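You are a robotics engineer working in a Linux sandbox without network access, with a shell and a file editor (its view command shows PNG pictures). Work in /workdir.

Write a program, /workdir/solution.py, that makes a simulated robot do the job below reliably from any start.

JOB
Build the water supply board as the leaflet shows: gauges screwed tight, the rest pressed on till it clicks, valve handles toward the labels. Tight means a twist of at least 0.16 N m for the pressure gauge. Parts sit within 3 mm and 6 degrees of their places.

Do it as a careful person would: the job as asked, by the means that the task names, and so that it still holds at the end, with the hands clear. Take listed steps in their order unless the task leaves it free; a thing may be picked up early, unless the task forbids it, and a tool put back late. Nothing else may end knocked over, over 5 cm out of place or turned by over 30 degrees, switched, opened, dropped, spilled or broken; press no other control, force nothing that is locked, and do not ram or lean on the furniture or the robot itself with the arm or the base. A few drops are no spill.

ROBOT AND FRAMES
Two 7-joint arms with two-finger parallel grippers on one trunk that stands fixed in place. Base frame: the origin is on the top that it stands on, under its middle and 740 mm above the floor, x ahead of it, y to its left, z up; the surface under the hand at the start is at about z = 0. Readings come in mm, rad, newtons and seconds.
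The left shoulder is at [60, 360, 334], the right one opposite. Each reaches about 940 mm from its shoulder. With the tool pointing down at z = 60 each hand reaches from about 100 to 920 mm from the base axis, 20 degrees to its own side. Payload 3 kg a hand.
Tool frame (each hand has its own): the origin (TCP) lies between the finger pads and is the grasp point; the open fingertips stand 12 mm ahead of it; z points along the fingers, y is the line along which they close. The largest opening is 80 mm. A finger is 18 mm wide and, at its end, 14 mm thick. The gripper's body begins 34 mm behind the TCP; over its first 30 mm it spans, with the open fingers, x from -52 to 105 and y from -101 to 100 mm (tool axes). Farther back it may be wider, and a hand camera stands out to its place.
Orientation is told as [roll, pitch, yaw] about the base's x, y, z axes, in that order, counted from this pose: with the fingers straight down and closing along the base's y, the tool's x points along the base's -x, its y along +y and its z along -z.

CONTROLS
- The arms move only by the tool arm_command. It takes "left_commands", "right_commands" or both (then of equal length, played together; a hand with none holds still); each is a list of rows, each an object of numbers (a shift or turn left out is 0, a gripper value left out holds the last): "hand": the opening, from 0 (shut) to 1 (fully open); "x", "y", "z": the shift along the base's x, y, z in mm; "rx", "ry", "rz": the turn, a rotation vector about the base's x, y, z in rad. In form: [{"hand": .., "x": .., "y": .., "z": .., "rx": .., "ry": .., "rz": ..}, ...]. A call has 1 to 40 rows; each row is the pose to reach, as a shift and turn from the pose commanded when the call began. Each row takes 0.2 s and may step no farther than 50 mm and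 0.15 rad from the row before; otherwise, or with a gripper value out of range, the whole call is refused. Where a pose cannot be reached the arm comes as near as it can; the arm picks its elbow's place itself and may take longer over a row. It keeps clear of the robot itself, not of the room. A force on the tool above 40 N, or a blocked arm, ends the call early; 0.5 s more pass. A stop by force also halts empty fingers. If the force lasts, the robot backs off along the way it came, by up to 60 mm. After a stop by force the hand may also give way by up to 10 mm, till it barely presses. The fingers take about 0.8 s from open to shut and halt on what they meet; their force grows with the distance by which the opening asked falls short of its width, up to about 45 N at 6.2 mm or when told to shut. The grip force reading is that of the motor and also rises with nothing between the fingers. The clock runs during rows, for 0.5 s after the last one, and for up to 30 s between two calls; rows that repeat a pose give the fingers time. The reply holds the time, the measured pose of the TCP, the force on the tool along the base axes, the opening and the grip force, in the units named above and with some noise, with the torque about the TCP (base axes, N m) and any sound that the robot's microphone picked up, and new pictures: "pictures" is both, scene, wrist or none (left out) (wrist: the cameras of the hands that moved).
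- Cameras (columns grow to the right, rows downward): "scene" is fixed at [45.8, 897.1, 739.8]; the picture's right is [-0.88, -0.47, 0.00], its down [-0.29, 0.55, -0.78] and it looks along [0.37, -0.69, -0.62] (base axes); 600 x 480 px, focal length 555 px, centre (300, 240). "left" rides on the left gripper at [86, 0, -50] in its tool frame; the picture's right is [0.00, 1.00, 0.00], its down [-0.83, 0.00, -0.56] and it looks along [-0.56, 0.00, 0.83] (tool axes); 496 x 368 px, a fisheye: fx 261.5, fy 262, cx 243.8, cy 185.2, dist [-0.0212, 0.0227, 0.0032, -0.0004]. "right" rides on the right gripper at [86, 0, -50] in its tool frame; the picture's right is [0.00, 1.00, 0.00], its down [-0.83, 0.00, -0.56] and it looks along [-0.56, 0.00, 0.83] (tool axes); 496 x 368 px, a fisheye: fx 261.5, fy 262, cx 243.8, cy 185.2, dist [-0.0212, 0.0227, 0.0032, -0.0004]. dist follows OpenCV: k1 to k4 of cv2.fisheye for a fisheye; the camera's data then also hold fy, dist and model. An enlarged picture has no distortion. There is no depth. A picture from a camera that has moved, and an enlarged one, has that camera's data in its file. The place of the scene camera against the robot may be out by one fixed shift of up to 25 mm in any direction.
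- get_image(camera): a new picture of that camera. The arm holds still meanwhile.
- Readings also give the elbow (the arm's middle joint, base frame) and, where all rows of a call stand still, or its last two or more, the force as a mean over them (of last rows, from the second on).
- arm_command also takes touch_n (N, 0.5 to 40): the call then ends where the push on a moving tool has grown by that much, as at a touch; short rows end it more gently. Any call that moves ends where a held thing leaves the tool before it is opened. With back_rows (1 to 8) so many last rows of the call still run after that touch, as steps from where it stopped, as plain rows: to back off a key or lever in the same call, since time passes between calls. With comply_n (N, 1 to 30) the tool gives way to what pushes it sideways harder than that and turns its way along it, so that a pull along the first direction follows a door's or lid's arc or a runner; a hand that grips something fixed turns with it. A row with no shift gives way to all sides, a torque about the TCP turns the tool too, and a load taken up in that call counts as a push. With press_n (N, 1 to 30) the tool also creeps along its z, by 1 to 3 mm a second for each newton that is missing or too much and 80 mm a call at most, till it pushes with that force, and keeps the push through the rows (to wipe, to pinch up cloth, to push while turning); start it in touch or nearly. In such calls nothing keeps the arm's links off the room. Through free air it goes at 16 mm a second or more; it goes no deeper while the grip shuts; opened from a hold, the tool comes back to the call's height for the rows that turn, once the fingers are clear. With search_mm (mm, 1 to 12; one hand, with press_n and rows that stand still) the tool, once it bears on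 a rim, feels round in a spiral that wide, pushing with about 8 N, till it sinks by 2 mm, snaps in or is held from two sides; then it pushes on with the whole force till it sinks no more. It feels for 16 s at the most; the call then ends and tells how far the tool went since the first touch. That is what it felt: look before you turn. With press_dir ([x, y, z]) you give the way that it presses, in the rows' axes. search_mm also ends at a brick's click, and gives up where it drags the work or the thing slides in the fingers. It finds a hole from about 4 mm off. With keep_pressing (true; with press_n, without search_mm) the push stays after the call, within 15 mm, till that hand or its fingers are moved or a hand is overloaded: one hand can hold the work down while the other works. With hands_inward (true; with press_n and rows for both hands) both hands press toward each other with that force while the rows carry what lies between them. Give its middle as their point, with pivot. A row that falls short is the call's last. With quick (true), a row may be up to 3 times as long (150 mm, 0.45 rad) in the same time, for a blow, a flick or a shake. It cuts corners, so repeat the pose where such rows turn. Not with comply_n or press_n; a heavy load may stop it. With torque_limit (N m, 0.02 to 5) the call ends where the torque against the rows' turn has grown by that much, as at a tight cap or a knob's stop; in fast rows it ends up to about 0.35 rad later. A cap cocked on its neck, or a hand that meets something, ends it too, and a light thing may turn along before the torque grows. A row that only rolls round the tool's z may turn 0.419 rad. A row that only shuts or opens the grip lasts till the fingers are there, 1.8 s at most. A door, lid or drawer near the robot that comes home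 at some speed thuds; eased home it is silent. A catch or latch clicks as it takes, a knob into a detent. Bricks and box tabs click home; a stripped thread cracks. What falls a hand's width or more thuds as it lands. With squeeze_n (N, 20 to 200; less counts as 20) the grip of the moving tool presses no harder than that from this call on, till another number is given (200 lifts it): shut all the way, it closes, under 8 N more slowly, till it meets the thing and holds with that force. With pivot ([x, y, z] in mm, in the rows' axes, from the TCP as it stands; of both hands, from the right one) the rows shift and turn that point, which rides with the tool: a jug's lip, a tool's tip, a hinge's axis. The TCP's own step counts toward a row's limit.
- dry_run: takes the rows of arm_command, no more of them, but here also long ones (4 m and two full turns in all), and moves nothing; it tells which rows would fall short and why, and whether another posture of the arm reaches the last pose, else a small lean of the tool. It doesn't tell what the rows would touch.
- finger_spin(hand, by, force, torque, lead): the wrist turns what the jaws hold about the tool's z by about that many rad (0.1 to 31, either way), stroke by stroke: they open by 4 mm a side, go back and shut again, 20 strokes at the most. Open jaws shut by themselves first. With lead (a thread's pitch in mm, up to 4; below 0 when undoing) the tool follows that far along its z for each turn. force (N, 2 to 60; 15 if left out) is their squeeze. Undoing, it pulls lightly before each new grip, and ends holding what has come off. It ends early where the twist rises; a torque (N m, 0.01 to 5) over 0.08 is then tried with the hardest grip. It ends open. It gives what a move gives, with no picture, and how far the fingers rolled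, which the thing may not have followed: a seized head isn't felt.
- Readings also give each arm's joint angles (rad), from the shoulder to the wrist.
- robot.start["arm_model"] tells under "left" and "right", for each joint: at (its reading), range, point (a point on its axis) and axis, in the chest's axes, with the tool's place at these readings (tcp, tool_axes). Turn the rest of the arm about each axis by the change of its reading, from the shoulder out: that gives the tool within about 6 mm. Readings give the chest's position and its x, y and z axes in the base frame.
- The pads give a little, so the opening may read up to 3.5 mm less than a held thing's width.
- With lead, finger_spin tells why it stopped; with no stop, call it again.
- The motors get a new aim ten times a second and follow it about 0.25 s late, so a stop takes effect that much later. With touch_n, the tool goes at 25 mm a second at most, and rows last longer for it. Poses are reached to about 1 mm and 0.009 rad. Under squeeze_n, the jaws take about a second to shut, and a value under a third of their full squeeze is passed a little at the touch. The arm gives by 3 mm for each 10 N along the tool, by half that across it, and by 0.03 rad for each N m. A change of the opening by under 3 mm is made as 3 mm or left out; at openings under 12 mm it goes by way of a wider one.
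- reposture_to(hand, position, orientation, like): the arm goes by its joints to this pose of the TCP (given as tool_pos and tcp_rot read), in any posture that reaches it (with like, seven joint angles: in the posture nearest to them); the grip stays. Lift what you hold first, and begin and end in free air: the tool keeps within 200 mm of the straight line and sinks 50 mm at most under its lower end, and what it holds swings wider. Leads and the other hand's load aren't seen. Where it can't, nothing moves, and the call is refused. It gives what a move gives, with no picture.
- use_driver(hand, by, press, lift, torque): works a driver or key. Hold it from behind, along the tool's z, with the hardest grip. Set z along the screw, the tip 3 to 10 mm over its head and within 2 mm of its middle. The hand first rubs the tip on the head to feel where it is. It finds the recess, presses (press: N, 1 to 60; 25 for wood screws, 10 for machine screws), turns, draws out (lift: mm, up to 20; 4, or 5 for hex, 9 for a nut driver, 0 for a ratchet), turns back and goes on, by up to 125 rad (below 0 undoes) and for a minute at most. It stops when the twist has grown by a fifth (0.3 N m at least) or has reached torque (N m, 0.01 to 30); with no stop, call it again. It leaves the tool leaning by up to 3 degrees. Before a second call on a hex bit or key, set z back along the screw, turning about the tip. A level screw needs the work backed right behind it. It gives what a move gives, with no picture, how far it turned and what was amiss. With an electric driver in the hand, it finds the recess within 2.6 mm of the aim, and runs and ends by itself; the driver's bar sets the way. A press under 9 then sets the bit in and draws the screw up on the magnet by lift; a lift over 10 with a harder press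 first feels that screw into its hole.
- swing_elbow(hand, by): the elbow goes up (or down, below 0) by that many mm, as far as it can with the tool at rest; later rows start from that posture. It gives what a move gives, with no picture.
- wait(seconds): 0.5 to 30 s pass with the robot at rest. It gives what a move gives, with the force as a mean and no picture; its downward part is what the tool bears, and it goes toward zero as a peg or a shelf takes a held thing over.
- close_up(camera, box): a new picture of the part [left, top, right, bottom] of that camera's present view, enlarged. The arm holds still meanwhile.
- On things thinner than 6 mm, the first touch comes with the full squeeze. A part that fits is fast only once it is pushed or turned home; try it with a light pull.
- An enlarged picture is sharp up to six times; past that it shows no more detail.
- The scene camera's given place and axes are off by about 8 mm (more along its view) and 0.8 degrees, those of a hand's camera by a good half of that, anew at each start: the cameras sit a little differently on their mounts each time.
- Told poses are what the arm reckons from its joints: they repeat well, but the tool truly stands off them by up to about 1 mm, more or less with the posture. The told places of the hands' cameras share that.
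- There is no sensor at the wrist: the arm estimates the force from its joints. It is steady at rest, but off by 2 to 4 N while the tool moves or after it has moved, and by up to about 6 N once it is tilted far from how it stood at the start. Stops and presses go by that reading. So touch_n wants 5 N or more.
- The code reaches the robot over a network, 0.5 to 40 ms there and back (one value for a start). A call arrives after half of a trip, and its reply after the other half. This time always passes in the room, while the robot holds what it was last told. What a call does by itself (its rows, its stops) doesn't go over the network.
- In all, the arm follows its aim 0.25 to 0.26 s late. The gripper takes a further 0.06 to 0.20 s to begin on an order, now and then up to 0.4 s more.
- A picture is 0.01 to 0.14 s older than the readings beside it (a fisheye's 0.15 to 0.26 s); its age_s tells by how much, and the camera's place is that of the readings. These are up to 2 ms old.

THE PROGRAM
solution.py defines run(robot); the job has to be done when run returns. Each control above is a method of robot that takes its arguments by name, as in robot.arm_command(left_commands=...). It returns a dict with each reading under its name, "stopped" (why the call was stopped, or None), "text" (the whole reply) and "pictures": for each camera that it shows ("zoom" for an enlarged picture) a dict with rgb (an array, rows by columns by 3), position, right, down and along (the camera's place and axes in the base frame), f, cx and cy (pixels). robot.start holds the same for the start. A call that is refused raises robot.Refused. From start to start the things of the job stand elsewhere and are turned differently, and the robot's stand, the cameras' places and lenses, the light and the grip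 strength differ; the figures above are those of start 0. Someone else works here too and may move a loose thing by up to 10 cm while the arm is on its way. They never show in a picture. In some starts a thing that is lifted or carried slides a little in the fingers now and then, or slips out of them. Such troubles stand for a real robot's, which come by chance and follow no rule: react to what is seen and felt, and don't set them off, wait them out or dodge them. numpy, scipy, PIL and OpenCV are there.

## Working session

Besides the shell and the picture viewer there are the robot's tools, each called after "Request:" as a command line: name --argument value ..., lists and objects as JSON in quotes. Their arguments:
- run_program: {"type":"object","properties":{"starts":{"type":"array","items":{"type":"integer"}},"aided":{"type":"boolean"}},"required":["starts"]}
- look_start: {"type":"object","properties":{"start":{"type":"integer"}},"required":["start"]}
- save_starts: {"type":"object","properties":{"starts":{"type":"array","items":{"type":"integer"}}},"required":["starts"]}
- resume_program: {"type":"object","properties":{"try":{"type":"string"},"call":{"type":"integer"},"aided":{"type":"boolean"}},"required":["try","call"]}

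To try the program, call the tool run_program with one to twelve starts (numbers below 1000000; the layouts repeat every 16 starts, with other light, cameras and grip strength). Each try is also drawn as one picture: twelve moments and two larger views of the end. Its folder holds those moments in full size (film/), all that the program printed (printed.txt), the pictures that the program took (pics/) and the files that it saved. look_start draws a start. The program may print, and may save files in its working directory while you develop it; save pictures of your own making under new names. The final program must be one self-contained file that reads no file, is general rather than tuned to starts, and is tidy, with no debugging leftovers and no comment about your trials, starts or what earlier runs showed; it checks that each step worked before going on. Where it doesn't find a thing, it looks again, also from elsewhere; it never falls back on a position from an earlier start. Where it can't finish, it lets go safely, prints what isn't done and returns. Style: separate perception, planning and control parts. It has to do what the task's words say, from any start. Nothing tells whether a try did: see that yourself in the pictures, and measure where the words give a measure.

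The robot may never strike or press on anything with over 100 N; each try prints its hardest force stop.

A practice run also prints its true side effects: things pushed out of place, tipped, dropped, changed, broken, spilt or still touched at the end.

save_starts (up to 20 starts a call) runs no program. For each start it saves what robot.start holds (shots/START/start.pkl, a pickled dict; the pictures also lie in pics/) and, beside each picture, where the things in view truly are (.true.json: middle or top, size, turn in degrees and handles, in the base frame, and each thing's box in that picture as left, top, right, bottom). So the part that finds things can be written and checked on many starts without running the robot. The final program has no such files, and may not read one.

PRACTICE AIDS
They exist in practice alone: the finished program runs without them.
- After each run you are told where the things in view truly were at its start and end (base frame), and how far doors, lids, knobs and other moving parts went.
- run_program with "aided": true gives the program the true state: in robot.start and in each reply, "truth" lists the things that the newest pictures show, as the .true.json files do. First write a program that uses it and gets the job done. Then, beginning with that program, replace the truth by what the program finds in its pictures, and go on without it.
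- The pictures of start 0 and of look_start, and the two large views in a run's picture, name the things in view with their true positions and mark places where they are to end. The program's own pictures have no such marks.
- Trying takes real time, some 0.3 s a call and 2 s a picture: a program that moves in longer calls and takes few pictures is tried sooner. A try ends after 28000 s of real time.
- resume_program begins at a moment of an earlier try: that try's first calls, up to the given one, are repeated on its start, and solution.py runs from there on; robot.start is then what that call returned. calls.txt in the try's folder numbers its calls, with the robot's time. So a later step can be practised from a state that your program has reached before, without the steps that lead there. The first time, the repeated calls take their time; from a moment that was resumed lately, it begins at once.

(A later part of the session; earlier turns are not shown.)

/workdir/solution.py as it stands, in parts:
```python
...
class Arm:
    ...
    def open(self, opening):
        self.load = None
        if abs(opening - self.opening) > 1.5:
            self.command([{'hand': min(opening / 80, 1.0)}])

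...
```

```bash
cd /workdir; sed -n 401,700p src/40_planning.py
```

```text
            for k in np.flatnonzero(room > 2)]


def candidate_grasps(part, obstacles, rough):
    """Batches of grasps for a resting part, the plainest first."""
    def sound(grasps):
        """Skewed fingers at the very end of a part would only push it away."""
        return [grasp for grasp in grasps if grasp.local[2, 3] > 2]

    plain = [grasp for grasp in upright_grasps(part.kind) if grasp.tool(part)[2, 2] < -np.cos(62 * DEG)]
    plain += side_grasps(part.kind, tuple(part.pose[2, :3].round(2)))
    yield plain
    if part.kind in FITTINGS and abs(part.pose[2, 2]) < 0.6:
        yield [replace(grasp, skew=skew) for grasp in sound(plain) for skew in (-18 * DEG, 18 * DEG)]
        yield sound(cramped_grasps(part, obstacles))
        yield [replace(grasp, skew=skew) for grasp in sound(plain) for skew in (-35 * DEG, 35 * DEG)]
    if part.kind in FITTINGS and rough:
        yield rough_grasps(part, obstacles)


def above(T, height=45):
    """The pose from which the tool comes down to another: as straight above it as the pads allow."""
    closing = T[:3, 1]
    return pose(height * unit(UP - closing[2] * closing)) @ T


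def free_grasps(part, obstacles, grasps, is_wanted):
    """Those of the grasps that are wanted and for which the hand has room, best first."""
    body, found = part.body, []
    for opening in {round(grasp.opening) for grasp in grasps}:
        group = [grasp for grasp in grasps if round(grasp.opening) == opening]
        poses = np.array([grasp.tool(part) for grasp in group])
        rest = clearance(poses, hand_skin(0)[1], obstacles, 13)
        group, poses, rest = list(itertools.compress(group, rest > 2)), poses[rest > 2], rest[rest > 2]
        for spare in (12, 7) if group else ():
            points = hand_skin(round(replace(group[0], spare=spare).opening))[0]
            fingers = clearance(poses, points, obstacles, 4)
            merits = 1.2 * np.minimum(fingers, 3.3) + 0.4 * np.minimum(rest, 12) + 0.25 * spare
            found += [replace(group[k], merit=group[k].merit + merits[k], spare=spare)
                      for k in np.flatnonzero(fingers > 0.8)]
    for grasp in filter(is_wanted, sorted(found, key=lambda grasp: -grasp.merit)):
        T = grasp.tool(part)
        descent = np.array([above(T, height) for height in (8, 16, 24, 33, 45)])
        if ((hand_room(T, grasp.opening + 6 - grasp.spare, body) > (1, 3)).all()
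                and hand_room(descent, grasp.opening, body).min() > grasp.spare / 6
                and hand_room(descent, grasp.opening, obstacles).min() > 0.8):
            yield grasp


def taking_grasps(grasps, held, margin=2.0):
    """Those of the grasps by which the other hand can take over a part so held, best first.

    Fingers that close across the giver's are best: between them the two pairs of pads set the part straight.
    """
    if not grasps:
        return []
    poses = inverse(held.local) @ np.array([grasp.local for grasp in grasps])
    giver = hand_body(held.width) + Body(hand_body(held.width + 12).solids[:4])
    fingers, rest = np.min([hand_room(shift(z=-away) @ poses @ shift(z=-back), opening, giver)
                            for opening, back, away in ((grasps[0].width, 0, 0), (grasps[0].width, 0, -20),
                                                        (grasps[0].opening, 0, 0), (grasps[0].opening, 20, 0))], 0)
    merits = (np.minimum(fingers, 4) + 0.2 * np.minimum(rest, 15) - 5 * np.abs(poses[:, 1, 1])
              + [grasp.merit for grasp in grasps])
    return [grasps[k] for k in np.argsort(-merits, kind='stable') if fingers[k] > margin and rest[k] > 3 * margin]


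ENTRIES = np.array([height * UP for height in (15, 40, 65)]
                   + [carry(turn(UP, bearing * DEG), offset) for offset in ((90, 0, 40), (90, 0, 65), (170, 0, 45))
                      for bearing in range(0, 360, 45)])


def plan_way_down(space, T, opening, obstacles, near=HOME):
    """A clear way down to a tool pose, or None. It starts low and well inside the bench's edge, where the arm can
    swing with the space's load."""
    over = above(T)
    if not space.reach([over, T], near, from_transit=False):
        return None
    faults = space.bench.hazard(carry(over, space.middle) + ENTRIES) + np.linalg.norm(ENTRIES, axis=1) / 2000
    for offset in ENTRIES[np.argsort(faults)]:
        line = np.array([pose(share * offset) @ over for share in np.linspace(1, 0.15, 7)])
        room = np.r_[hand_room(line, opening, obstacles), [obstacles.distance(carry(line, space.load)).min(1)]]
        needed = 3 + np.linspace(1, 0, 7) * np.hypot(*offset[:2]) / 40
        way = (room > needed).all() and space.reach([line[0], over, T], near)
        if way:
            return way
    return None


def plan_seatings(bench, space, grasp, place, near=HOME):
    """Ways to bring a held part down on its place."""
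    obstacles = bench.obstacles([bench.fitted.get(place)]) + KEEP_OFF
    space = space.carrying(place.kind, grasp)
    for yaw in range(0, 360, 30) if place.kind.is_round else (0,):
        T = bench.seat(place) @ turn(UP, yaw * DEG) @ grasp.local
        has_room = hand_room(T, grasp.opening, obstacles).min() > 1.5
        way = has_room and plan_way_down(space, T, grasp.opening, obstacles, near)
        if way:
            yield way


def seating_grasps(bench, place):
    """For each hand, the upright grasps with which it reaches a place most at ease.

    A fitting, which can be passed on, is left to the other hand if that is far more at ease.
    """
    grasps, costs = upright_grasps(place.kind), {}
    for hand in HANDS:
        space = Space(hand, bench, bench.obstacles())
        costs[hand] = np.array([min((way.cost for way in plan_seatings(bench, space, grasp, place)), default=np.inf)
                                for grasp in (grasps[:1] if place.kind.is_round else grasps)])
    limit = np.min(list(costs.values())) + 3 if place.kind in FITTINGS else np.inf
    return {hand: list(itertools.compress(grasps, itertools.cycle(own < min(own.min() + 1.6, limit))))
            for hand, own in costs.items()}


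@dataclass
class Pick:
    hand: str
    part: Part
    grasp: Grasp
    way: Way

    def resembles(self, other):
        move, rotation = difference(self.way.poses[-1], other.way.poses[-1])
        return self.hand == other.hand and np.linalg.norm(move) < 12 and np.linalg.norm(rotation) < 20 * DEG


def plan_picks(bench, part, obstacles, finals=None, rough=False):
    """Ways to pick up a part, best first; rough grasps come last, if at all.

    With finals, the grasps by which each hand can fit it, only those that are one of them or lead to one.
    """
    def attitude(hand, grasp):
        return hand, grasp.point, grasp.upright, *grasp.tool(part)[:3, :2].round(3).flat

    def serves(hand, grasp):
        if attitude(hand, grasp) in out_of_reach:
            return False
        if finals is None:
            return True
        if grasp.upright:
            return any(np.allclose(grasp.local, final.local) for final in finals[hand])
        alike = (hand, *grasp.local[2].round(1), np.linalg.norm(grasp.local[:2, 3]).round(1))
        if alike not in passable:
            passable[alike] = part.kind in FITTINGS and bool(taking_grasps(finals[OTHER[hand]], grasp))
        return passable[alike]

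    spaces = {hand: Space(hand, bench, obstacles) for hand in HANDS if from_arm(hand, part.centre) < 930}
    obstacles, passable, out_of_reach = obstacles + KEEP_OFF, {}, set()
    nearby = obstacles.near(part.centre, 330)
    for grasps in candidate_grasps(part, nearby, rough):
        useful = free_grasps(part, nearby, grasps, lambda grasp: any(serves(hand, grasp) for hand in spaces))
        for grasp in itertools.islice(useful, 150):
            ways = {hand: plan_way_down(spaces[hand].carrying(part.kind, grasp), grasp.tool(part), grasp.opening,
                                        obstacles) for hand in spaces if serves(hand, grasp)}
            out_of_reach.update(attitude(hand, grasp) for hand, way in ways.items() if not way)
            for hand in sorted(filter(ways.get, ways), key=lambda hand: ways[hand].cost):
                yield Pick(hand, part, grasp, ways[hand])


def from_arm(hand, points):
    return np.linalg.norm((points - arm_base(hand)[:3, 3])[..., :2], axis=-1)


def nearer_hand(point):
    return 'left' if point[1] > 0 else 'right'


@lru_cache(maxsize=256)
def gets_shut_in(bench, part):
    """Whether a loose fitting would be in the way of the finished board, or hard to reach beside it."""
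    finished = bench.finished()
    gap = finished.distance(carry(part.pose, part.kind.samples), 200).min()
    if part.kind not in FITTINGS or gap > 150:
        return False
    obstacles = bench.obstacles(bench.loose) + (finished + bench.furniture()).grown(6)
    return gap < 10 or not any(plan_picks(bench, part, obstacles))


@dataclass
class Meeting:
    giving: Way
    taking: Way
    grasp: Grasp


STAND_OFF = shift(z=-70)
BACKWARD = np.linspace(np.eye(4), STAND_OFF, 4)


def plan_meetings(bench, giver, kind, held, finals, near):
    """Ways for the hands to meet over the bench, so that the other takes a part upright; best first."""
    taker, obstacles = OTHER[giver], bench.obstacles()
    spots = bench.grid(90, 130)
    over_board = BOARD_BASE.moved(bench.board).distance(spots) < 40
    faults = np.abs(spots - (380, 0, 0)) @ (1 / 250, 1 / 300, 0) + 1.2 * over_board
    faults += 10 * (bench.fixtures().distance(spots, 150) < 130)
    options, grasps = [], taking_grasps(finals, held) or taking_grasps(finals, held, 0.8)
    for (rank, grasp), k, yaw, tip, height in itertools.product(
            enumerate(grasps[:4]), np.argsort(faults)[:8], (0, 30, -30, 60, -60), (0, 25, -25), (120, 160, 240)):
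        spot = spots[k] + height * UP
        fault = faults[k] + 0.6 * rank + abs(yaw) / 90 + abs(tip) / 60 + 10 * bench.hazard(spot)
        options.append((fault, grasp, pose(spot) @ turn(UP, yaw * DEG) @ turn(EX, tip * DEG)))
    options.sort(key=lambda option: option[0])
    spaces = {hand: Space(hand, bench, obstacles) for hand in HANDS}
    spaces[giver] = spaces[giver].carrying(kind, held)
    for batch in range(0, len(options), 60):
        found = []
        for fault, grasp, spot in options[batch:batch + 60]:
            a, b = held.local[:3, 2], grasp.local[:3, 2]
            between = pose(grasp.local[:3, 3], axes_from(a + b + 0.01 * held.local[:3, 0], a - b))
            T = spot @ pose(axes=axes_from(-UP, -SIDE[giver] * EY)) @ inverse(between)
            giving = (all(hand_room(T @ each.local @ BACKWARD, each.opening, obstacles).min() > MARGIN
                          for each in (held, grasp))
                      and spaces[giver].reach([T @ held.local, T @ held.local @ STAND_OFF], near))
            taking = giving and spaces[taker].beside(giving.posture).reach(
                [T @ grasp.local @ STAND_OFF, T @ grasp.local], HOME)
            if taking:
                found.append((fault + giving.cost + taking.cost, Meeting(giving, taking, grasp)))
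        yield from (meeting for _, meeting in sorted(found, key=lambda entry: entry[0])[:3])


def resting_poses(kind, grasp):
    """Poses over the origin in which to let go of a held part: standing or lying, whichever leaves the tool the
    more upright, and else leaning more and more toward how it hangs from the upright tool."""
    outward = -grasp.local[:3, 2]
    rests = kind.rests
    if kind.is_round:
        rests = [rest @ turn(UP, heading(rest[2]) - heading(outward)) for rest in rests
                 if not 0.2 < abs(rest[2, 2]) < 0.9]
    rest = max(rests, key=lambda rest: rest[2, :3] @ outward)
    lean = carry(rest, outward)
    for share in (0, 0.2, 0.4, 1):
        attitude = turn(unit(np.cross(lean, UP)), share * angle_between(lean, UP)) @ rest
        T = attitude @ pose(-kind.middle)
        T = shift(z=-carry(T, kind.body.corners())[:, 2].min()) @ T
        if hand_room(T @ grasp.local, grasp.opening, BENCH_TOP)[1] > 4:
            yield T


def plan_put_downs(bench, space, kind, grasp, rest, start, finals):
    """Ways to lay a held part so on a free spot of the bench: those first from where it can go to its place."""
    spots, obstacles = bench.grid(45, 110), bench.obstacles() + KEEP_OFF
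    around = bench.things() + bench.finished() + bench.fixtures()
    room = around.distance(spots + 12 * UP, 110)
    cramped = ramp((bench.furniture() + MAST).distance(spots + 12 * UP, 200), 170, 0)
    space = space.carrying(kind, grasp)
    pickers = [hand for hand in HANDS if finals[hand if rest[2, 2] > 0.7 else OTHER[hand]]] or HANDS
    farthest = np.maximum(from_arm(space.hand, spots), np.min([from_arm(hand, spots) for hand in pickers], 0))
    awkward = ramp(COLUMNS.distance(spots, 300), 260, 60) + 4 * ramp(farthest, 730, 900)
    hazard = bench.hazard(spots + 100 * UP)
    faults = np.linalg.norm(spots - start, axis=1) / 20 + 80 * (cramped + awkward) + 300 * hazard
    spare = []
    for gap, spot in itertools.product((15, 5), spots[np.argsort(faults - room)]):
        ways = []
        for yaw in range(0, 360, 30):
            T = pose(spot) @ turn(UP, yaw * DEG) @ rest
            tool, samples = T @ grasp.local, carry(T, kind.samples)
            if (around.distance(samples).min() > gap and bench.to_edge(samples).min() > 50
                    and hand_room(tool, grasp.opening, obstacles)[1] > 4):
                ways.append(plan_way_down(space, tool, grasp.opening, obstacles))
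        for way in sorted(filter(None, ways), key=lambda way: way.cost)[:2]:
            laid = Part(kind, way.poses[-1] @ inverse(grasp.local))
            picks = plan_picks(bench, laid, bench.obstacles() + bench.finished(), finals)
            if len(spare) > 11 or (any(picks) and not gets_shut_in(bench, laid)):
                yield way
            else:
                spare.append(way)
    yield from spare
```

```bash
cd /workdir; for i in $(seq 56); do pgrep -f t_j2.py >/dev/null || break; sleep 10; done; cat my/j2_out.txt
```

```text
0 done 12 t 28 puts 3 calls 379 risk 219 len 10.3m | lift line:15/z70/116 meet swing:77/z125/163 put line:3/z68/103 put swing:6/z104/114 seat line:10/z156/192 seat swing:108/z146/201
1 done 12 t 44 puts 3 calls 383 risk 251 len 11.5m | lift line:16/z75/143 meet swing:63/z124/204 put line:6/z80/127 put swing:23/z121/158 seat line:6/z146/164 seat swing:137/z148/198
2 done 12 t 73 puts 5 calls 458 risk 368 len 13.2m | lift line:8/z69/117 meet swing:48/z122/225 put line:2/z65/113 put swing:32/z125/163 seat line:15/z162/192 seat swing:264/z171/367
3 done 12 t 29 puts 1 calls 375 risk 228 len 9.1m | lift line:8/z70/117 meet swing:27/z115/160 put line:2/z71/103 put swing:5/z110/115 seat line:6/z146/164 seat swing:181/z152/243
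4 done 12 t 32 puts 1 calls 390 risk 287 len 10.4m | lift line:10/z72/123 meet swing:54/z122/154 put line:0/z53/90 put swing:17/z130/158 seat line:6/z146/164 seat swing:200/z153/211
5 done 12 t 40 puts 2 calls 406 risk 297 len 14.7m | lift line:24/z73/117 meet swing:150/z126/178 put line:1/z66/103 put swing:17/z123/146 seat line:6/z146/164 seat swing:99/z138/171
6 done 12 t 35 puts 1 calls 357 risk 267 len 9.9m | lift line:12/z70/117 meet swing:44/z125/159 put line:0/z51/91 put swing:12/z117/141 seat line:6/z146/164 seat swing:194/z152/254
7 done 12 t 60 puts 4 calls 396 risk 393 len 12.3m | lift line:13/z70/116 meet swing:43/z115/153 put line:1/z59/96 put swing:37/z130/163 seat line:10/z156/192 seat swing:288/z159/244
8 done 12 t 50 puts 4 calls 410 risk 239 len 12.0m | lift line:9/z69/122 meet swing:67/z126/189 put line:2/z61/103 put swing:23/z112/159 seat line:6/z146/164 seat swing:133/z145/222
9 done 12 t 80 puts 4 calls 459 risk 310 len 12.6m | lift line:13/z70/118 meet swing:45/z119/159 put line:2/z61/96 put swing:36/z128/191 seat line:6/z146/164 seat swing:208/z155/230
10 done 12 t 64 puts 3 calls 432 risk 322 len 12.5m | lift line:12/z71/117 meet swing:43/z120/154 put line:2/z65/103 put swing:31/z122/148 seat line:15/z162/192 seat swing:221/z155/282
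11 done 12 t 38 puts 4 calls 389 risk 312 len 13.4m | lift line:16/z70/117 meet swing:122/z132/176 put line:4/z67/103 put swing:25/z118/156 seat line:10/z156/192 seat swing:136/z148/196
12 done 12 t 35 puts 2 calls 398 risk 287 len 13.8m | lift line:14/z73/117 meet swing:118/z128/209 put line:1/z71/104 put swing:18/z123/141 seat line:6/z146/164 seat swing:131/z145/187
13 done 12 t 40 puts 2 calls 393 risk 292 len 9.9m | lift line:9/z72/117 meet swing:42/z124/238 put line:3/z77/113 put swing:15/z125/147 seat line:6/z146/164 seat swing:216/z160/251
14 done 12 t 38 puts 4 calls 396 risk 222 len 10.8m | lift line:12/z70/117 meet swing:31/z115/153 put line:3/z66/107 put swing:13/z108/147 seat line:6/z146/164 seat swing:158/z143/210
15 done 12 t 33 puts 1 calls 372 risk 238 len 9.1m | lift line:17/z73/122 meet swing:44/z126/186 put line:0/z54/90 put swing:25/z150/170 seat line:6/z146/164 seat swing:147/z156/237
```

```bash
cd /workdir; cat src/*.py > solution.py; awk 'length>120{print FILENAME": "FNR}' solution.py; python -c "import ast;ast.parse(open('solution.py').read())"; grep -n "open(\|pickle\|truth" solution.py | grep -v "arm.open\|def open\|self.open\|taker.open\|giver.open"; cp solution.py my/solution_v13.py; rm -rf my/src_v13; cp -r src my/src_v13; wc -l solution.py; rm -f my/hd1.pkl.bak
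```

```text
2698 solution.py
```

Request:
run_program --starts '[108,109,110,111,112,113,114,115,116,117,118,119]'

```text
start 108: the program ran to its end; ended at 1543 s after 973 calls; force stops 2, the hardest at 40 N; side effects: none; picture: runs/041_start108/film.png
truly, at the start (base frame, mm): cold water header middle [446.0, -316.0, 32.0], turned 155.0 degrees; hot water header middle [254.0, -173.0, 32.0], turned -178.0 degrees; pressure gauge middle [83.0, 508.0, 22.0], turned 41.0 degrees; pressure gauge middle [311.0, 618.0, 22.0], turned -178.0 degrees; cold ball valve middle [426.0, 453.0, 24.0], turned -27.0 degrees; cold ball valve middle [651.0, 489.0, 15.0], turned 62.0 degrees; cold ball valve middle [464.0, 98.0, 22.0], turned -35.0 degrees; hot ball valve middle [488.0, 316.0, 15.0], turned -29.0 degrees; hot ball valve middle [359.0, 332.0, 26.0], turned 14.0 degrees; brass end stop middle [392.0, 598.0, 12.0], turned -85.0 degrees; brass end stop middle [534.0, 560.0, 12.0], turned -150.0 degrees; brass end stop middle [340.0, 466.0, 21.0], turned 9.0 degrees; leaflet middle [639.0, 95.0, 193.0], turned -90.0 degrees; fitting pegboard middle [365.0, 440.0, 10.0], turned -90.0 degrees; leaflet middle [991.0, -125.0, 233.0], turned 90.0 degrees
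truly, at the end (base frame, mm): cold water header middle [274.0, 95.0, 62.0], turned -90.0 degrees; hot water header middle [386.0, 95.0, 62.0], turned -90.0 degrees; pressure gauge middle [274.0, 213.0, 89.0], turned -23.0 degrees; pressure gauge middle [386.0, 213.0, 89.0], turned -32.0 degrees; cold ball valve middle [266.0, 143.0, 111.0], turned -89.0 degrees; hot ball valve middle [378.0, 23.0, 111.0], turned -90.0 degrees; hot ball valve middle [378.0, 143.0, 111.0], turned -91.0 degrees; brass end stop middle [386.0, 83.0, 88.0], turned 60.0 degrees; brass end stop middle [274.0, 83.0, 88.0], turned 58.0 degrees
The water supply board is built.

start 109: the program ran to its end; ended at 1565 s after 1016 calls; force stops 1, the hardest at 40 N; side effects: none; picture: runs/041_start109/film.png
truly, at the start (base frame, mm): 
truly, at the end (base frame, mm): cold water header middle [274.0, -105.0, 62.0], turned -90.0 degrees; hot water header middle [386.0, -105.0, 62.0], turned -90.0 degrees; pressure gauge middle [274.0, 13.0, 89.0], turned -42.0 degrees; pressure gauge middle [386.0, 13.0, 89.0], turned 145.0 degrees; cold ball valve middle [266.0, -57.0, 111.0], turned -90.0 degrees; cold ball valve middle [266.0, -177.0, 111.0], turned -90.0 degrees; cold ball valve middle [266.0, -237.0, 111.0], turned -91.0 degrees; hot ball valve middle [378.0, -57.0, 111.0], turned -91.0 degrees; hot ball valve middle [378.0, -177.0, 111.0], turned -91.0 degrees; brass end stop middle [274.0, -117.0, 88.0], turned 14.0 degrees; brass end stop middle [386.0, -237.0, 88.0], turned 179.0 degrees; brass end stop middle [386.0, -117.0, 88.0], turned 73.0 degrees
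The water supply board is built.

start 110: the program ran to its end; ended at 2140 s after 1358 calls; force stops 2, the hardest at 40 N; side effects: none; picture: runs/041_start110/film.png
truly, at the start (base frame, mm): cold water header middle [457.0, -471.0, 32.0], turned 14.0 degrees; hot water header middle [455.0, -359.0, 32.0], turned -2.0 degrees; pressure gauge middle [589.0, 162.0, 22.0], turned 174.0 degrees; pressure gauge middle [305.0, 419.0, 22.0], turned -167.0 degrees; cold ball valve middle [330.0, 216.0, 29.0], turned -31.0 degrees; cold ball valve middle [318.0, 130.0, 20.0], turned -112.0 degrees; hot ball valve middle [189.0, 101.0, 22.0], turned -153.0 degrees; hot ball valve middle [306.0, 300.0, 24.0], turned 29.0 degrees; brass end stop middle [517.0, 63.0, 12.0], turned -96.0 degrees; brass end stop middle [481.0, 224.0, 21.0], turned 18.0 degrees; leaflet middle [639.0, -105.0, 193.0], turned -90.0 degrees; fitting pegboard middle [365.0, 240.0, 10.0], turned -90.0 degrees; leaflet middle [991.0, -325.0, 233.0], turned 90.0 degrees; panel schedule middle [991.0, 115.0, 233.0], turned 90.0 degrees
truly, at the end (base frame, mm): cold water header middle [274.0, -105.0, 62.0], turned -90.0 degrees; hot water header middle [386.0, -105.0, 62.0], turned -90.0 degrees; pressure gauge middle [386.0, 13.0, 89.0], turned 135.0 degrees; pressure gauge middle [274.0, 13.0, 89.0], turned -39.0 degrees; cold ball valve middle [266.0, -177.0, 111.0], turned -90.0 degrees; cold ball valve middle [266.0, -237.0, 111.0], turned -90.0 degrees; cold ball valve middle [266.0, -57.0, 111.0], turned -90.0 degrees; hot ball valve middle [378.0, -57.0, 111.0], turned -91.0 degrees; hot ball valve middle [378.0, -177.0, 111.0], turned -91.0 degrees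; brass end stop middle [386.0, -237.0, 88.0], turned -166.0 degrees; brass end stop middle [386.0, -117.0, 88.0], turned -166.0 degrees; brass end stop middle [274.0, -117.0, 88.0], turned 136.0 degrees
Setback: the blue valve is no longer where it was.
The water supply board is built.

start 111: the program ran to its end; ended at 1652 s after 1032 calls; force stops 1, the hardest at 40 N; side effects: none; picture: runs/041_start111/film.png
truly, at the start (base frame, mm): cold water header middle [317.0, -478.0, 32.0], turned 145.0 degrees; hot water header middle [358.0, -299.0, 32.0], turned 171.0 degrees; pressure gauge middle [645.0, 378.0, 22.0], turned -49.0 degrees; pressure gauge middle [107.0, 106.0, 22.0], turned -99.0 degrees; cold ball valve middle [322.0, 205.0, 24.0], turned -177.0 degrees; cold ball valve middle [514.0, 527.0, 15.0], turned 60.0 degrees; cold ball valve middle [464.0, 283.0, 24.0], turned -36.0 degrees; hot ball valve middle [267.0, 304.0, 24.0], turned 134.0 degrees; hot ball valve middle [468.0, 97.0, 21.0], turned 9.0 degrees; brass end stop middle [410.0, 338.0, 21.0], turned 132.0 degrees; brass end stop middle [493.0, 362.0, 21.0], turned -152.0 degrees; leaflet middle [639.0, -55.0, 193.0], turned -90.0 degrees; fitting pegboard middle [365.0, 290.0, 10.0], turned -90.0 degrees; leaflet middle [991.0, -275.0, 233.0], turned 90.0 degrees
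truly, at the end (base frame, mm): cold water header middle [274.0, -55.0, 62.0], turned -90.0 degrees; hot water header middle [386.0, -55.0, 62.0], turned -90.0 degrees; pressure gauge middle [386.0, 63.0, 89.0], turned -110.0 degrees; pressure gauge middle [274.0, 63.0, 89.0], turned 80.0 degrees; cold ball valve middle [266.0, -7.0, 111.0], turned -91.0 degrees; cold ball valve middle [266.0, -187.0, 111.0], turned -89.0 degrees; cold ball valve middle [266.0, -127.0, 111.0], turned -90.0 degrees; hot ball valve middle [378.0, -127.0, 111.0], turned -89.0 degrees; hot ball valve middle [378.0, -7.0, 111.0], turned -90.0 degrees; brass end stop middle [386.0, -67.0, 88.0], turned 180.0 degrees; brass end stop middle [274.0, -67.0, 88.0], turned 164.0 degrees; brass end stop middle [386.0, -187.0, 88.0], turned 1.0 degrees
Setback: the end stop has shifted too far to be passed on.
The water supply board is built.

start 112: the program ran to its end; ended at 1576 s after 1022 calls; force stops 0; side effects: none; picture: runs/041_start112/film.png
truly, at the start (base frame, mm): cold water header middle [453.0, -402.0, 32.0], turned 165.0 degrees; hot water header middle [364.0, -288.0, 32.0], turned 7.0 degrees; pressure gauge middle [605.0, 272.0, 22.0], turned -132.0 degrees; pressure gauge middle [475.0, 1.0, 22.0], turned 123.0 degrees; cold ball valve middle [198.0, 202.0, 15.0], turned -139.0 degrees; cold ball valve middle [488.0, 562.0, 15.0], turned 15.0 degrees; cold ball valve middle [234.0, 274.0, 21.0], turned 121.0 degrees; hot ball valve middle [654.0, 354.0, 15.0], turned 102.0 degrees; hot ball valve middle [335.0, 355.0, 24.0], turned 141.0 degrees; brass end stop middle [292.0, 279.0, 21.0], turned 141.0 degrees; brass end stop middle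 [296.0, 504.0, 12.0], turned -116.0 degrees; brass end stop middle [522.0, 182.0, 12.0], turned -107.0 degrees; leaflet middle [639.0, -4.0, 193.0], turned -90.0 degrees; fitting pegboard middle [365.0, 340.0, 10.0], turned -90.0 degrees; panel schedule middle [991.0, 215.0, 233.0], turned 90.0 degrees
truly, at the end (base frame, mm): cold water header middle [274.0, -5.0, 62.0], turned -90.0 degrees; hot water header middle [386.0, -5.0, 62.0], turned -90.0 degrees; pressure gauge middle [386.0, 113.0, 89.0], turned -108.0 degrees; pressure gauge middle [274.0, 113.0, 89.0], turned -50.0 degrees; cold ball valve middle [266.0, 43.0, 111.0], turned -90.0 degrees; cold ball valve middle [266.0, -137.0, 111.0], turned -90.0 degrees; cold ball valve middle [266.0, -77.0, 111.0], turned -90.0 degrees; hot ball valve middle [378.0, -77.0, 111.0], turned -90.0 degrees; hot ball valve middle [378.0, 43.0, 111.0], turned -89.0 degrees; brass end stop middle [274.0, -17.0, 88.0], turned 78.0 degrees; brass end stop middle [386.0, -137.0, 88.0], turned 30.0 degrees
The water supply board is built.

start 113: the program ran to its end; ended at 1632 s after 1051 calls; force stops 1, the hardest at 40 N; side effects: none; picture: runs/041_start113/film.png
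truly, at the start (base frame, mm): cold water header middle [306.0, -447.0, 32.0], turned 2.0 degrees; hot water header middle [359.0, -379.0, 32.0], turned -5.0 degrees; pressure gauge middle [476.0, 48.0, 22.0], turned -18.0 degrees; pressure gauge middle [179.0, 29.0, 24.0], turned 95.0 degrees; cold ball valve middle [20.0, 190.0, 15.0], turned -143.0 degrees; cold ball valve middle [177.0, 283.0, 15.0], turned 149.0 degrees; cold ball valve middle [471.0, -101.0, 20.0], turned 172.0 degrees; hot ball valve middle [584.0, 221.0, 15.0], turned -8.0 degrees; hot ball valve middle [176.0, 134.0, 15.0], turned 70.0 degrees; brass end stop middle [442.0, 420.0, 12.0], turned 74.0 degrees; brass end stop middle [347.0, 171.0, 21.0], turned 39.0 degrees; brass end stop middle [432.0, 226.0, 21.0], turned 178.0 degrees; leaflet middle [635.0, -93.0, 193.0], turned -91.0 degrees; fitting pegboard middle [365.0, 240.0, 10.0], turned -90.0 degrees
truly, at the end (base frame, mm): cold water header middle [274.0, -105.0, 62.0], turned -90.0 degrees; hot water header middle [386.0, -105.0, 62.0], turned -90.0 degrees; pressure gauge middle [274.0, 13.0, 89.0], turned -49.0 degrees; pressure gauge middle [386.0, 13.0, 89.0], turned -80.0 degrees; cold ball valve middle [266.0, -237.0, 111.0], turned -91.0 degrees; cold ball valve middle [266.0, -57.0, 111.0], turned -87.0 degrees; hot ball valve middle [378.0, -177.0, 111.0], turned -89.0 degrees; hot ball valve middle [378.0, -57.0, 111.0], turned -91.0 degrees; brass end stop middle [386.0, -237.0, 88.0], turned -29.0 degrees; brass end stop middle [274.0, -117.0, 88.0], turned 119.0 degrees; brass end stop middle [386.0, -117.0, 88.0], turned 138.0 degrees
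The water supply board is built.

start 114: the program ran to its end; ended at 3181 s after 2244 calls; force stops 5, the hardest at 60 N; side effects: none; picture: runs/041_start114/film.png
truly, at the start (base frame, mm): cold water header middle [264.0, -597.0, 32.0], turned 163.0 degrees; hot water header middle [229.0, -475.0, 32.0], turned 8.0 degrees; pressure gauge middle [511.0, 264.0, 22.0], turned 170.0 degrees; pressure gauge middle [415.0, 180.0, 31.0], turned 151.0 degrees; cold ball valve middle [239.0, 70.0, 24.0], turned 10.0 degrees; cold ball valve middle [250.0, 311.0, 16.0], turned -136.0 degrees; hot ball valve middle [322.0, 64.0, 25.0], turned 31.0 degrees; brass end stop middle [453.0, 4.0, 12.0], turned 70.0 degrees; brass end stop middle [431.0, 337.0, 12.0], turned 180.0 degrees; brass end stop middle [455.0, 66.0, 12.0], turned 66.0 degrees; leaflet middle [589.0, -155.0, 193.0], turned -90.0 degrees; fitting pegboard middle [315.0, 190.0, 10.0], turned -90.0 degrees; panel schedule middle [941.0, 65.0, 233.0], turned 90.0 degrees
truly, at the end (base frame, mm): cold water header middle [224.0, -155.0, 62.0], turned -90.0 degrees; hot water header middle [336.0, -155.0, 62.0], turned -90.0 degrees; pressure gauge middle [336.0, -37.0, 89.0], turned 51.0 degrees; pressure gauge middle [224.0, -37.0, 89.0], turned -166.0 degrees; cold ball valve middle [216.0, -107.0, 111.0], turned -91.0 degrees; cold ball valve middle [216.0, -287.0, 111.0], turned -93.0 degrees; cold ball valve middle [216.0, -227.0, 111.0], turned -92.0 degrees; hot ball valve middle [491.0, -29.0, 20.0], turned 63.0 degrees; hot ball valve middle [328.0, -107.0, 111.0], turned -89.0 degrees; brass end stop middle [224.0, -167.0, 88.0], turned 101.0 degrees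; brass end stop middle [336.0, -167.0, 88.0], turned -179.0 degrees; brass end stop middle [336.0, -287.0, 88.0], turned -136.0 degrees
Setback: the right arm found no way to its rest.
Setback: the right arm was stopped: stopped (right hand): the force on the tool passed its limit at 48 N (the readings are from after the stop) (hand on the other arm); the commanded pose is now the measured one.
Setback: the right arm was stopped: stopped (right hand): the force on the tool passed its limit at 46 N (the readings are from after the stop); the commanded pose is now the measured one.
Setback: the right arm was stopped: stopped (right hand): the force on the tool passed its limit at 44 N (the readings are from after the stop); the commanded pose is now the measured one.
Setback: the right arm was stopped: stopped (right hand): the force on the tool passed its limit at 60 N (the readings are from after the stop); the commanded pose is now the measured one.
Setback: the right arm was stopped: stopped (right hand): the force on the tool passed its limit at 40 N (the readings are from after the stop); the commanded pose is now the measured one.
Setback: the right hand touched something on its way to the blue valve.
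Setback: no red valve was found.
Setback: no red valve was found.
Setback: no red valve was found.
Setback: no red valve was found.
Setback: no red valve was found.
Setback: no red valve was found.
Setback: no red valve was found.
Setback: no red valve was found.
Not done: red valve on stub 3 of the red header.

start 115: the program ran to its end; ended at 1557 s after 1017 calls; force stops 1, the hardest at 40 N; side effects: none; picture: runs/041_start115/film.png
truly, at the start (base frame, mm): cold water header middle [308.0, -532.0, 32.0], turned -6.0 degrees; hot water header middle [479.0, -299.0, 32.0], turned 90.0 degrees; pressure gauge middle [424.0, 240.0, 31.0], turned 176.0 degrees; pressure gauge middle [480.0, 30.0, 22.0], turned -1.0 degrees; cold ball valve middle [468.0, 382.0, 15.0], turned 174.0 degrees; cold ball valve middle [154.0, 262.0, 15.0], turned 85.0 degrees; cold ball valve middle [492.0, 209.0, 24.0], turned -165.0 degrees; hot ball valve middle [443.0, 338.0, 17.0], turned 50.0 degrees; hot ball valve middle [176.0, 92.0, 15.0], turned 139.0 degrees; brass end stop middle [260.0, 287.0, 12.0], turned -68.0 degrees; brass end stop middle [311.0, 309.0, 21.0], turned 24.0 degrees; brass end stop middle [241.0, 331.0, 12.0], turned 58.0 degrees; leaflet middle [639.0, -105.0, 193.0], turned -90.0 degrees; fitting pegboard middle [421.0, 219.0, 10.0], turned -94.0 degrees; leaflet middle [991.0, -325.0, 233.0], turned 90.0 degrees
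truly, at the end (base frame, mm): cold water header middle [274.0, -105.0, 62.0], turned -90.0 degrees; hot water header middle [386.0, -105.0, 62.0], turned -90.0 degrees; pressure gauge middle [274.0, 13.0, 89.0], turned 171.0 degrees; pressure gauge middle [386.0, 13.0, 89.0], turned -105.0 degrees; cold ball valve middle [266.0, -57.0, 111.0], turned -90.0 degrees; hot ball valve middle [378.0, -177.0, 111.0], turned -90.0 degrees; hot ball valve middle [378.0, -57.0, 111.0], turned -88.0 degrees; brass end stop middle [386.0, -117.0, 88.0], turned 141.0 degrees; brass end stop middle [386.0, -237.0, 88.0], turned 56.0 degrees
The water supply board is built.

start 116: the program ran to its end; ended at 1564 s after 999 calls; force stops 1, the hardest at 40 N; side effects: none; picture: runs/041_start116/film.png
truly, at the start (base frame, mm): cold water header middle [259.0, -560.0, 32.0], turned 19.0 degrees; hot water header middle [343.0, -418.0, 32.0], turned 6.0 degrees; pressure gauge middle [516.0, 312.0, 24.0], turned -89.0 degrees; pressure gauge middle [457.0, -265.0, 22.0], turned 36.0 degrees; cold ball valve middle [407.0, 246.0, 24.0], turned 76.0 degrees; cold ball valve middle [208.0, 370.0, 15.0], turned -165.0 degrees; cold ball valve middle [477.0, 56.0, 19.0], turned -17.0 degrees; hot ball valve middle [373.0, 358.0, 17.0], turned -120.0 degrees; hot ball valve middle [313.0, 288.0, 24.0], turned -69.0 degrees; brass end stop middle [159.0, 165.0, 12.0], turned 144.0 degrees; brass end stop middle [621.0, 230.0, 12.0], turned 74.0 degrees; brass end stop middle [89.0, 0.0, 12.0], turned -41.0 degrees; leaflet middle [637.0, -92.0, 193.0], turned -92.0 degrees; fitting pegboard middle [352.0, 234.0, 10.0], turned -91.0 degrees
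truly, at the end (base frame, mm): cold water header middle [274.0, -105.0, 62.0], turned -90.0 degrees; hot water header middle [386.0, -105.0, 62.0], turned -90.0 degrees; pressure gauge middle [386.0, 13.0, 89.0], turned -129.0 degrees; pressure gauge middle [274.0, 13.0, 89.0], turned 80.0 degrees; cold ball valve middle [266.0, -177.0, 111.0], turned -90.0 degrees; cold ball valve middle [266.0, -237.0, 111.0], turned -91.0 degrees; cold ball valve middle [266.0, -57.0, 111.0], turned -90.0 degrees; hot ball valve middle [378.0, -177.0, 111.0], turned -89.0 degrees; hot ball valve middle [378.0, -57.0, 111.0], turned -91.0 degrees; brass end stop middle [274.0, -117.0, 88.0], turned 110.0 degrees; brass end stop middle [386.0, -237.0, 88.0], turned -29.0 degrees; brass end stop middle [386.0, -117.0, 88.0], turned 59.0 degrees
The water supply board is built.

start 117: the program ran to its end; ended at 1546 s after 993 calls; force stops 1, the hardest at 42 N; side effects: none; picture: runs/041_start117/film.png
truly, at the start (base frame, mm): cold water header middle [388.0, -358.0, 32.0], turned -18.0 degrees; hot water header middle [303.0, -201.0, 32.0], turned -172.0 degrees; pressure gauge middle [151.0, 528.0, 22.0], turned 74.0 degrees; pressure gauge middle [473.0, 662.0, 24.0], turned 123.0 degrees; cold ball valve middle [132.0, 461.0, 15.0], turned -82.0 degrees; cold ball valve middle [350.0, 580.0, 15.0], turned -11.0 degrees; cold ball valve middle [433.0, 614.0, 15.0], turned 2.0 degrees; hot ball valve middle [328.0, 401.0, 25.0], turned -73.0 degrees; hot ball valve middle [376.0, 310.0, 29.0], turned -23.0 degrees; brass end stop middle [652.0, 360.0, 12.0], turned -91.0 degrees; brass end stop middle [541.0, 585.0, 12.0], turned -39.0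 degrees; brass end stop middle [446.0, 409.0, 21.0], turned 134.0 degrees; leaflet middle [644.0, 103.0, 193.0], turned -90.0 degrees; fitting pegboard middle [334.0, 411.0, 10.0], turned -89.0 degrees; leaflet middle [991.0, -125.0, 233.0], turned 90.0 degrees
truly, at the end (base frame, mm): cold water header middle [274.0, 95.0, 62.0], turned -90.0 degrees; hot water header middle [386.0, 95.0, 62.0], turned -90.0 degrees; pressure gauge middle [386.0, 213.0, 89.0], turned 78.0 degrees; cold ball valve middle [266.0, 143.0, 111.0], turned -92.0 degrees; hot ball valve middle [378.0, 23.0, 111.0], turned -91.0 degrees; hot ball valve middle [378.0, 143.0, 111.0], turned -90.0 degrees; brass end stop middle [386.0, -37.0, 88.0], turned -13.0 degrees; brass end stop middle [386.0, 83.0, 88.0], turned 71.0 degrees
The water supply board is built.

start 118: the program ran to its end; ended at 1411 s after 930 calls; force stops 1, the hardest at 40 N; side effects: none; picture: runs/041_start118/film.png
truly, at the start (base frame, mm): cold water header middle [223.0, -528.0, 32.0], turned -9.0 degrees; hot water header middle [470.0, -267.0, 32.0], turned -103.0 degrees; pressure gauge middle [398.0, 413.0, 22.0], turned 81.0 degrees; pressure gauge middle [403.0, 118.0, 20.0], turned 179.0 degrees; cold ball valve middle [482.0, 115.0, 15.0], turned -17.0 degrees; cold ball valve middle [490.0, 342.0, 21.0], turned 27.0 degrees; cold ball valve middle [177.0, 128.0, 15.0], turned -25.0 degrees; hot ball valve middle [590.0, 176.0, 15.0], turned -109.0 degrees; hot ball valve middle [250.0, 410.0, 15.0], turned -117.0 degrees; brass end stop middle [137.0, 243.0, 12.0], turned 30.0 degrees; brass end stop middle [335.0, 395.0, 12.0], turned -76.0 degrees; brass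 end stop middle [602.0, 337.0, 12.0], turned 177.0 degrees; leaflet middle [639.0, -105.0, 193.0], turned -90.0 degrees; fitting pegboard middle [365.0, 240.0, 10.0], turned -90.0 degrees
truly, at the end (base frame, mm): cold water header middle [274.0, -105.0, 62.0], turned -90.0 degrees; hot water header middle [386.0, -105.0, 62.0], turned -90.0 degrees; pressure gauge middle [386.0, 13.0, 89.0], turned 88.0 degrees; pressure gauge middle [274.0, 13.0, 89.0], turned -92.0 degrees; cold ball valve middle [266.0, -57.0, 111.0], turned -90.0 degrees; cold ball valve middle [266.0, -237.0, 111.0], turned -91.0 degrees; cold ball valve middle [266.0, -177.0, 111.0], turned -91.0 degrees; hot ball valve middle [378.0, -57.0, 111.0], turned -90.0 degrees; hot ball valve middle [378.0, -177.0, 111.0], turned -90.0 degrees; brass end stop middle [274.0, -117.0, 88.0], turned -164.0 degrees; brass end stop middle [386.0, -117.0, 88.0], turned -180.0 degrees; brass end stop middle [386.0, -237.0, 88.0], turned -45.0 degrees
The water supply board is built.

start 119: the program ran to its end; ended at 1798 s after 1118 calls; force stops 0; side effects: none; picture: runs/041_start119/film.png
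truly, at the start (base frame, mm): cold water header middle [318.0, -410.0, 32.0], turned 10.0 degrees; hot water header middle [454.0, -276.0, 32.0], turned 176.0 degrees; pressure gauge middle [396.0, 520.0, 22.0], turned -10.0 degrees; pressure gauge middle [374.0, 306.0, 31.0], turned -8.0 degrees; cold ball valve middle [402.0, 368.0, 25.0], turned 0.0 degrees; cold ball valve middle [467.0, 121.0, 19.0], turned -8.0 degrees; cold ball valve middle [387.0, 229.0, 23.0], turned 130.0 degrees; hot ball valve middle [146.0, 242.0, 15.0], turned 145.0 degrees; hot ball valve middle [558.0, 251.0, 15.0], turned 107.0 degrees; brass end stop middle [466.0, 188.0, 12.0], turned -46.0 degrees; brass end stop middle [289.0, 525.0, 12.0], turned -78.0 degrees; leaflet middle [639.0, -5.0, 193.0], turned -90.0 degrees; fitting pegboard middle [365.0, 340.0, 10.0], turned -90.0 degrees
truly, at the end (base frame, mm): cold water header middle [274.0, -5.0, 62.0], turned -90.0 degrees; hot water header middle [386.0, -5.0, 62.0], turned -90.0 degrees; pressure gauge middle [386.0, 113.0, 89.0], turned -14.0 degrees; pressure gauge middle [274.0, 113.0, 89.0], turned 1.0 degrees; cold ball valve middle [266.0, -137.0, 111.0], turned -88.0 degrees; cold ball valve middle [266.0, -77.0, 111.0], turned -91.0 degrees; cold ball valve middle [266.0, 43.0, 111.0], turned -90.0 degrees; hot ball valve middle [378.0, 43.0, 111.0], turned -90.0 degrees; hot ball valve middle [378.0, -77.0, 111.0], turned -91.0 degrees; brass end stop middle [386.0, -137.0, 88.0], turned 136.0 degrees; brass end stop middle [274.0, -17.0, 88.0], turned 41.0 degrees; brass end stop middle [386.0, -17.0, 88.0], turned 149.0 degrees
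Setback: the right hand touched something on its way to the end stop.
Setback: the blue valve slipped out of the right hand.
The water supply board is built.
```

```bash
cd /workdir; ls runs/041_start114; ls runs/041_start114/pics | wc -l; cat runs/041_start114/printed.txt | cut -c1-200; head -5 runs/041_start114/calls.txt | cut -c1-400; grep -n -i "stop" runs/041_start114/calls.txt | cut -c1-300 | head -40
```

```text
calls.txt
film
film.png
pics
printed.txt
solution.py
1266
Setback: the right arm found no way to its rest.
Setback: the right arm was stopped: stopped (right hand): the force on the tool passed its limit at 48 N (the readings are from after the stop) (hand on the other arm); the commanded pose is now the m
Setback: the right arm was stopped: stopped (right hand): the force on the tool passed its limit at 46 N (the readings are from after the stop); the commanded pose is now the measured one.
Setback: the right arm was stopped: stopped (right hand): the force on the tool passed its limit at 44 N (the readings are from after the stop); the commanded pose is now the measured one.
Setback: the right arm was stopped: stopped (right hand): the force on the tool passed its limit at 60 N (the readings are from after the stop); the commanded pose is now the measured one.
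Setback: the right arm was stopped: stopped (right hand): the force on the tool passed its limit at 40 N (the readings are from after the stop); the commanded pose is now the measured one.
Setback: the right hand touched something on its way to the blue valve.
Setback: no red valve was found.
Setback: no red valve was found.
Setback: no red valve was found.
Setback: no red valve was found.
Setback: no red valve was found.
Setback: no red valve was found.
Setback: no red valve was found.
Setback: no red valve was found.
Not done: red valve on stub 3 of the red header.
1 0.0 s get_image
2 0.0 s get_image
3 2.0 s arm_command
4 3.7 s arm_command
5 5.5 s reposture_to
```

View /workdir/runs/041_start114/film.png

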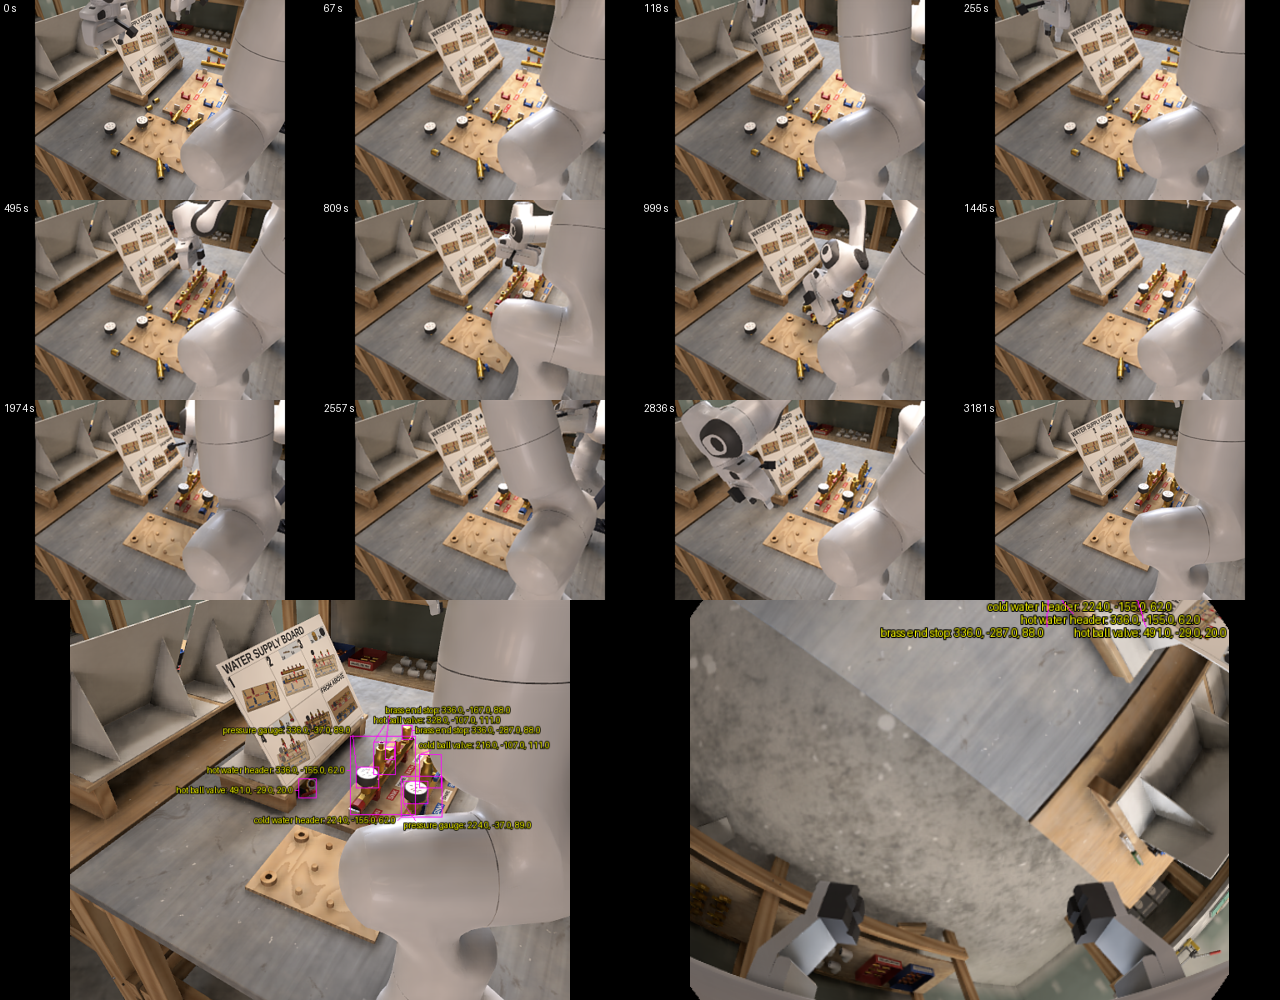

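```bash
cd /workdir; cat dev/mk.sh; bash dev/mk.sh; tail -3 solution.py; sed -n 1,90p src/25_kinematics.py
```

```text
#!/bin/bash
cd /workdir; cat src/*.py dev/hooks.py "$@" > solution.py; python -m py_compile solution.py && wc -l solution.py
2836 solution.py
def _pr(self,*a,**k):
    _press(self,*a,**k); _say('   q',np.round(self.joints,2).tolist(),'lock %.2f'%locking(self.joints))
Arm.press=_pr


# ======================================================================================================
# Kinematics
# ======================================================================================================

def link(joint, angle):
    """The pose of a link in the one before it, for each angle."""
    angle = np.asarray(angle, float)
    c, s, zero = np.cos(angle), np.sin(angle), np.zeros(angle.shape)
    ct, st, offset = np.cos(LINK_TWIST[joint]), np.sin(LINK_TWIST[joint]), LINK_OFFSET[joint]
    entries = [c, -s, zero, zero + LINK_LENGTH[joint], s * ct, c * ct, zero - st, zero - st * offset,
               s * st, c * st, zero + ct, zero + ct * offset, zero, zero, zero, zero + 1]
    return np.stack(entries, -1).reshape(angle.shape + (4, 4))


def joint_signs(hand):
    return np.where(np.arange(7) % 2, (1, 1, 1, -1, 1, -1, 1), -SIDE[hand])


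def arm_base(hand):
    return shift(60, 360 * SIDE[hand])


def link_poses(hand, joints):
    """The poses of the base, the seven links and the tool."""
    angles = joints * joint_signs(hand) + JOINT_ZERO
    poses = [arm_base(hand)]
    for joint in range(7):
        poses.append(poses[-1] @ link(joint, angles[..., joint]))
    return poses + [poses[-1] @ FLANGE_TO_TOOL]


def tool_pose(hand, joints):
    return link_poses(hand, joints)[-1]


def to_end(joints):
    return np.minimum(joints - JOINT_LOW, JOINT_HIGH - joints)


def postures(hand, T, count=48):
    """Joint angles that bring the tool to a pose, in closed form for a spread of last-joint angles."""
    last = np.linspace(JOINT_LOW[6], JOINT_HIGH[6], count + 2)[1:-1] * -SIDE[hand]
    wrist = inverse(arm_base(hand)) @ T @ inverse(FLANGE_TO_TOOL) @ np.linalg.inv(link(6, last))
    shoulder = np.einsum('nji,nj->ni', wrist[:, :3, :3], LINK_OFFSET[0] * UP - wrist[:, :3, 3])
    upper, lower, crank = LINK_OFFSET[2], LINK_OFFSET[4], LINK_LENGTH[3]
    a, b = np.hypot(upper, crank), np.hypot(lower, crank)
    found = []
    with np.errstate(invalid='ignore'):
        elbow = (np.arccos((a * a + b * b - (shoulder ** 2).sum(1)) / (2 * a * b))
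                 + np.arctan2(upper, crank) + np.arctan2(lower, crank) - 2 * np.pi)
        seen = carry(np.linalg.inv(link(3, np.nan_to_num(elbow)) @ link(4, 0.0)), -upper * UP)
        rise = np.arcsin(seen[:, 2] / np.hypot(shoulder[:, 0], shoulder[:, 1]))
    for sixth in np.array([rise, np.pi - rise]) - heading(shoulder.T):
        fifth = heading(seen.T) - heading(np.einsum('nij,nj->in', link(5, sixth)[:, :3, :3], shoulder))
        R = wrist[:, :3, :3] @ (link(3, elbow) @ link(4, fifth) @ link(5, sixth))[:, :3, :3].transpose(0, 2, 1)
        for k in (1, -1):
            found.append(np.stack([np.arctan2(k * R[:, 1, 2], k * R[:, 0, 2]), k * np.arccos(R[:, 2, 2].clip(-1, 1)),
                                   np.arctan2(k * R[:, 2, 1], -k * R[:, 2, 0]), elbow, fifth, sixth, last], 1))
    joints = ((np.concatenate(found) - JOINT_ZERO) * joint_signs(hand) - JOINT_LOW) % (2 * np.pi) + JOINT_LOW
    return joints[(to_end(joints) > JOINT_SLACK).all(1)]


BALL_RADII = np.array([ball[3] for balls in LINK_BALLS.values() for ball in balls], float)
BALL_LINKS = np.array([index for index, balls in LINK_BALLS.items() for _ in balls])


def ball_centres(hand, joints):
    poses = link_poses(hand, joints)
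    return np.concatenate([carry(poses[index], np.array(balls)[:, :3]) for index, balls in LINK_BALLS.items()], -2)


def arm_body(hand, joints):
    """The links of an arm, without the hand."""
    balls = zip(ball_centres(hand, joints)[BALL_LINKS < 8], BALL_RADII)
    return Body(lathe('grey', (-r, 0.45 * r), (-0.4 * r, r), (0.4 * r, r), (r, 0.45 * r), sides=8).moved(pose(centre))
                for centre, r in balls)


FINGERS_DOWN = turn(EY, np.pi)
CAMERA_MOUNT = pose((86, 0, -50), axes_from((-0.562, 0, 0.827), EY))
FEET = {hand: ARM_FOOT.moved(arm_base(hand)) for hand in HANDS}
TRUNK = MAST + FEET['left'] + FEET['right']
# The robot won't take a hand close to the columns of its arms.
COLUMNS = Body(s for foot in FEET.values() for s in foot.solids if s.is_round).grown(27)
KEEP_OFF = TRUNK + COLUMNS
```

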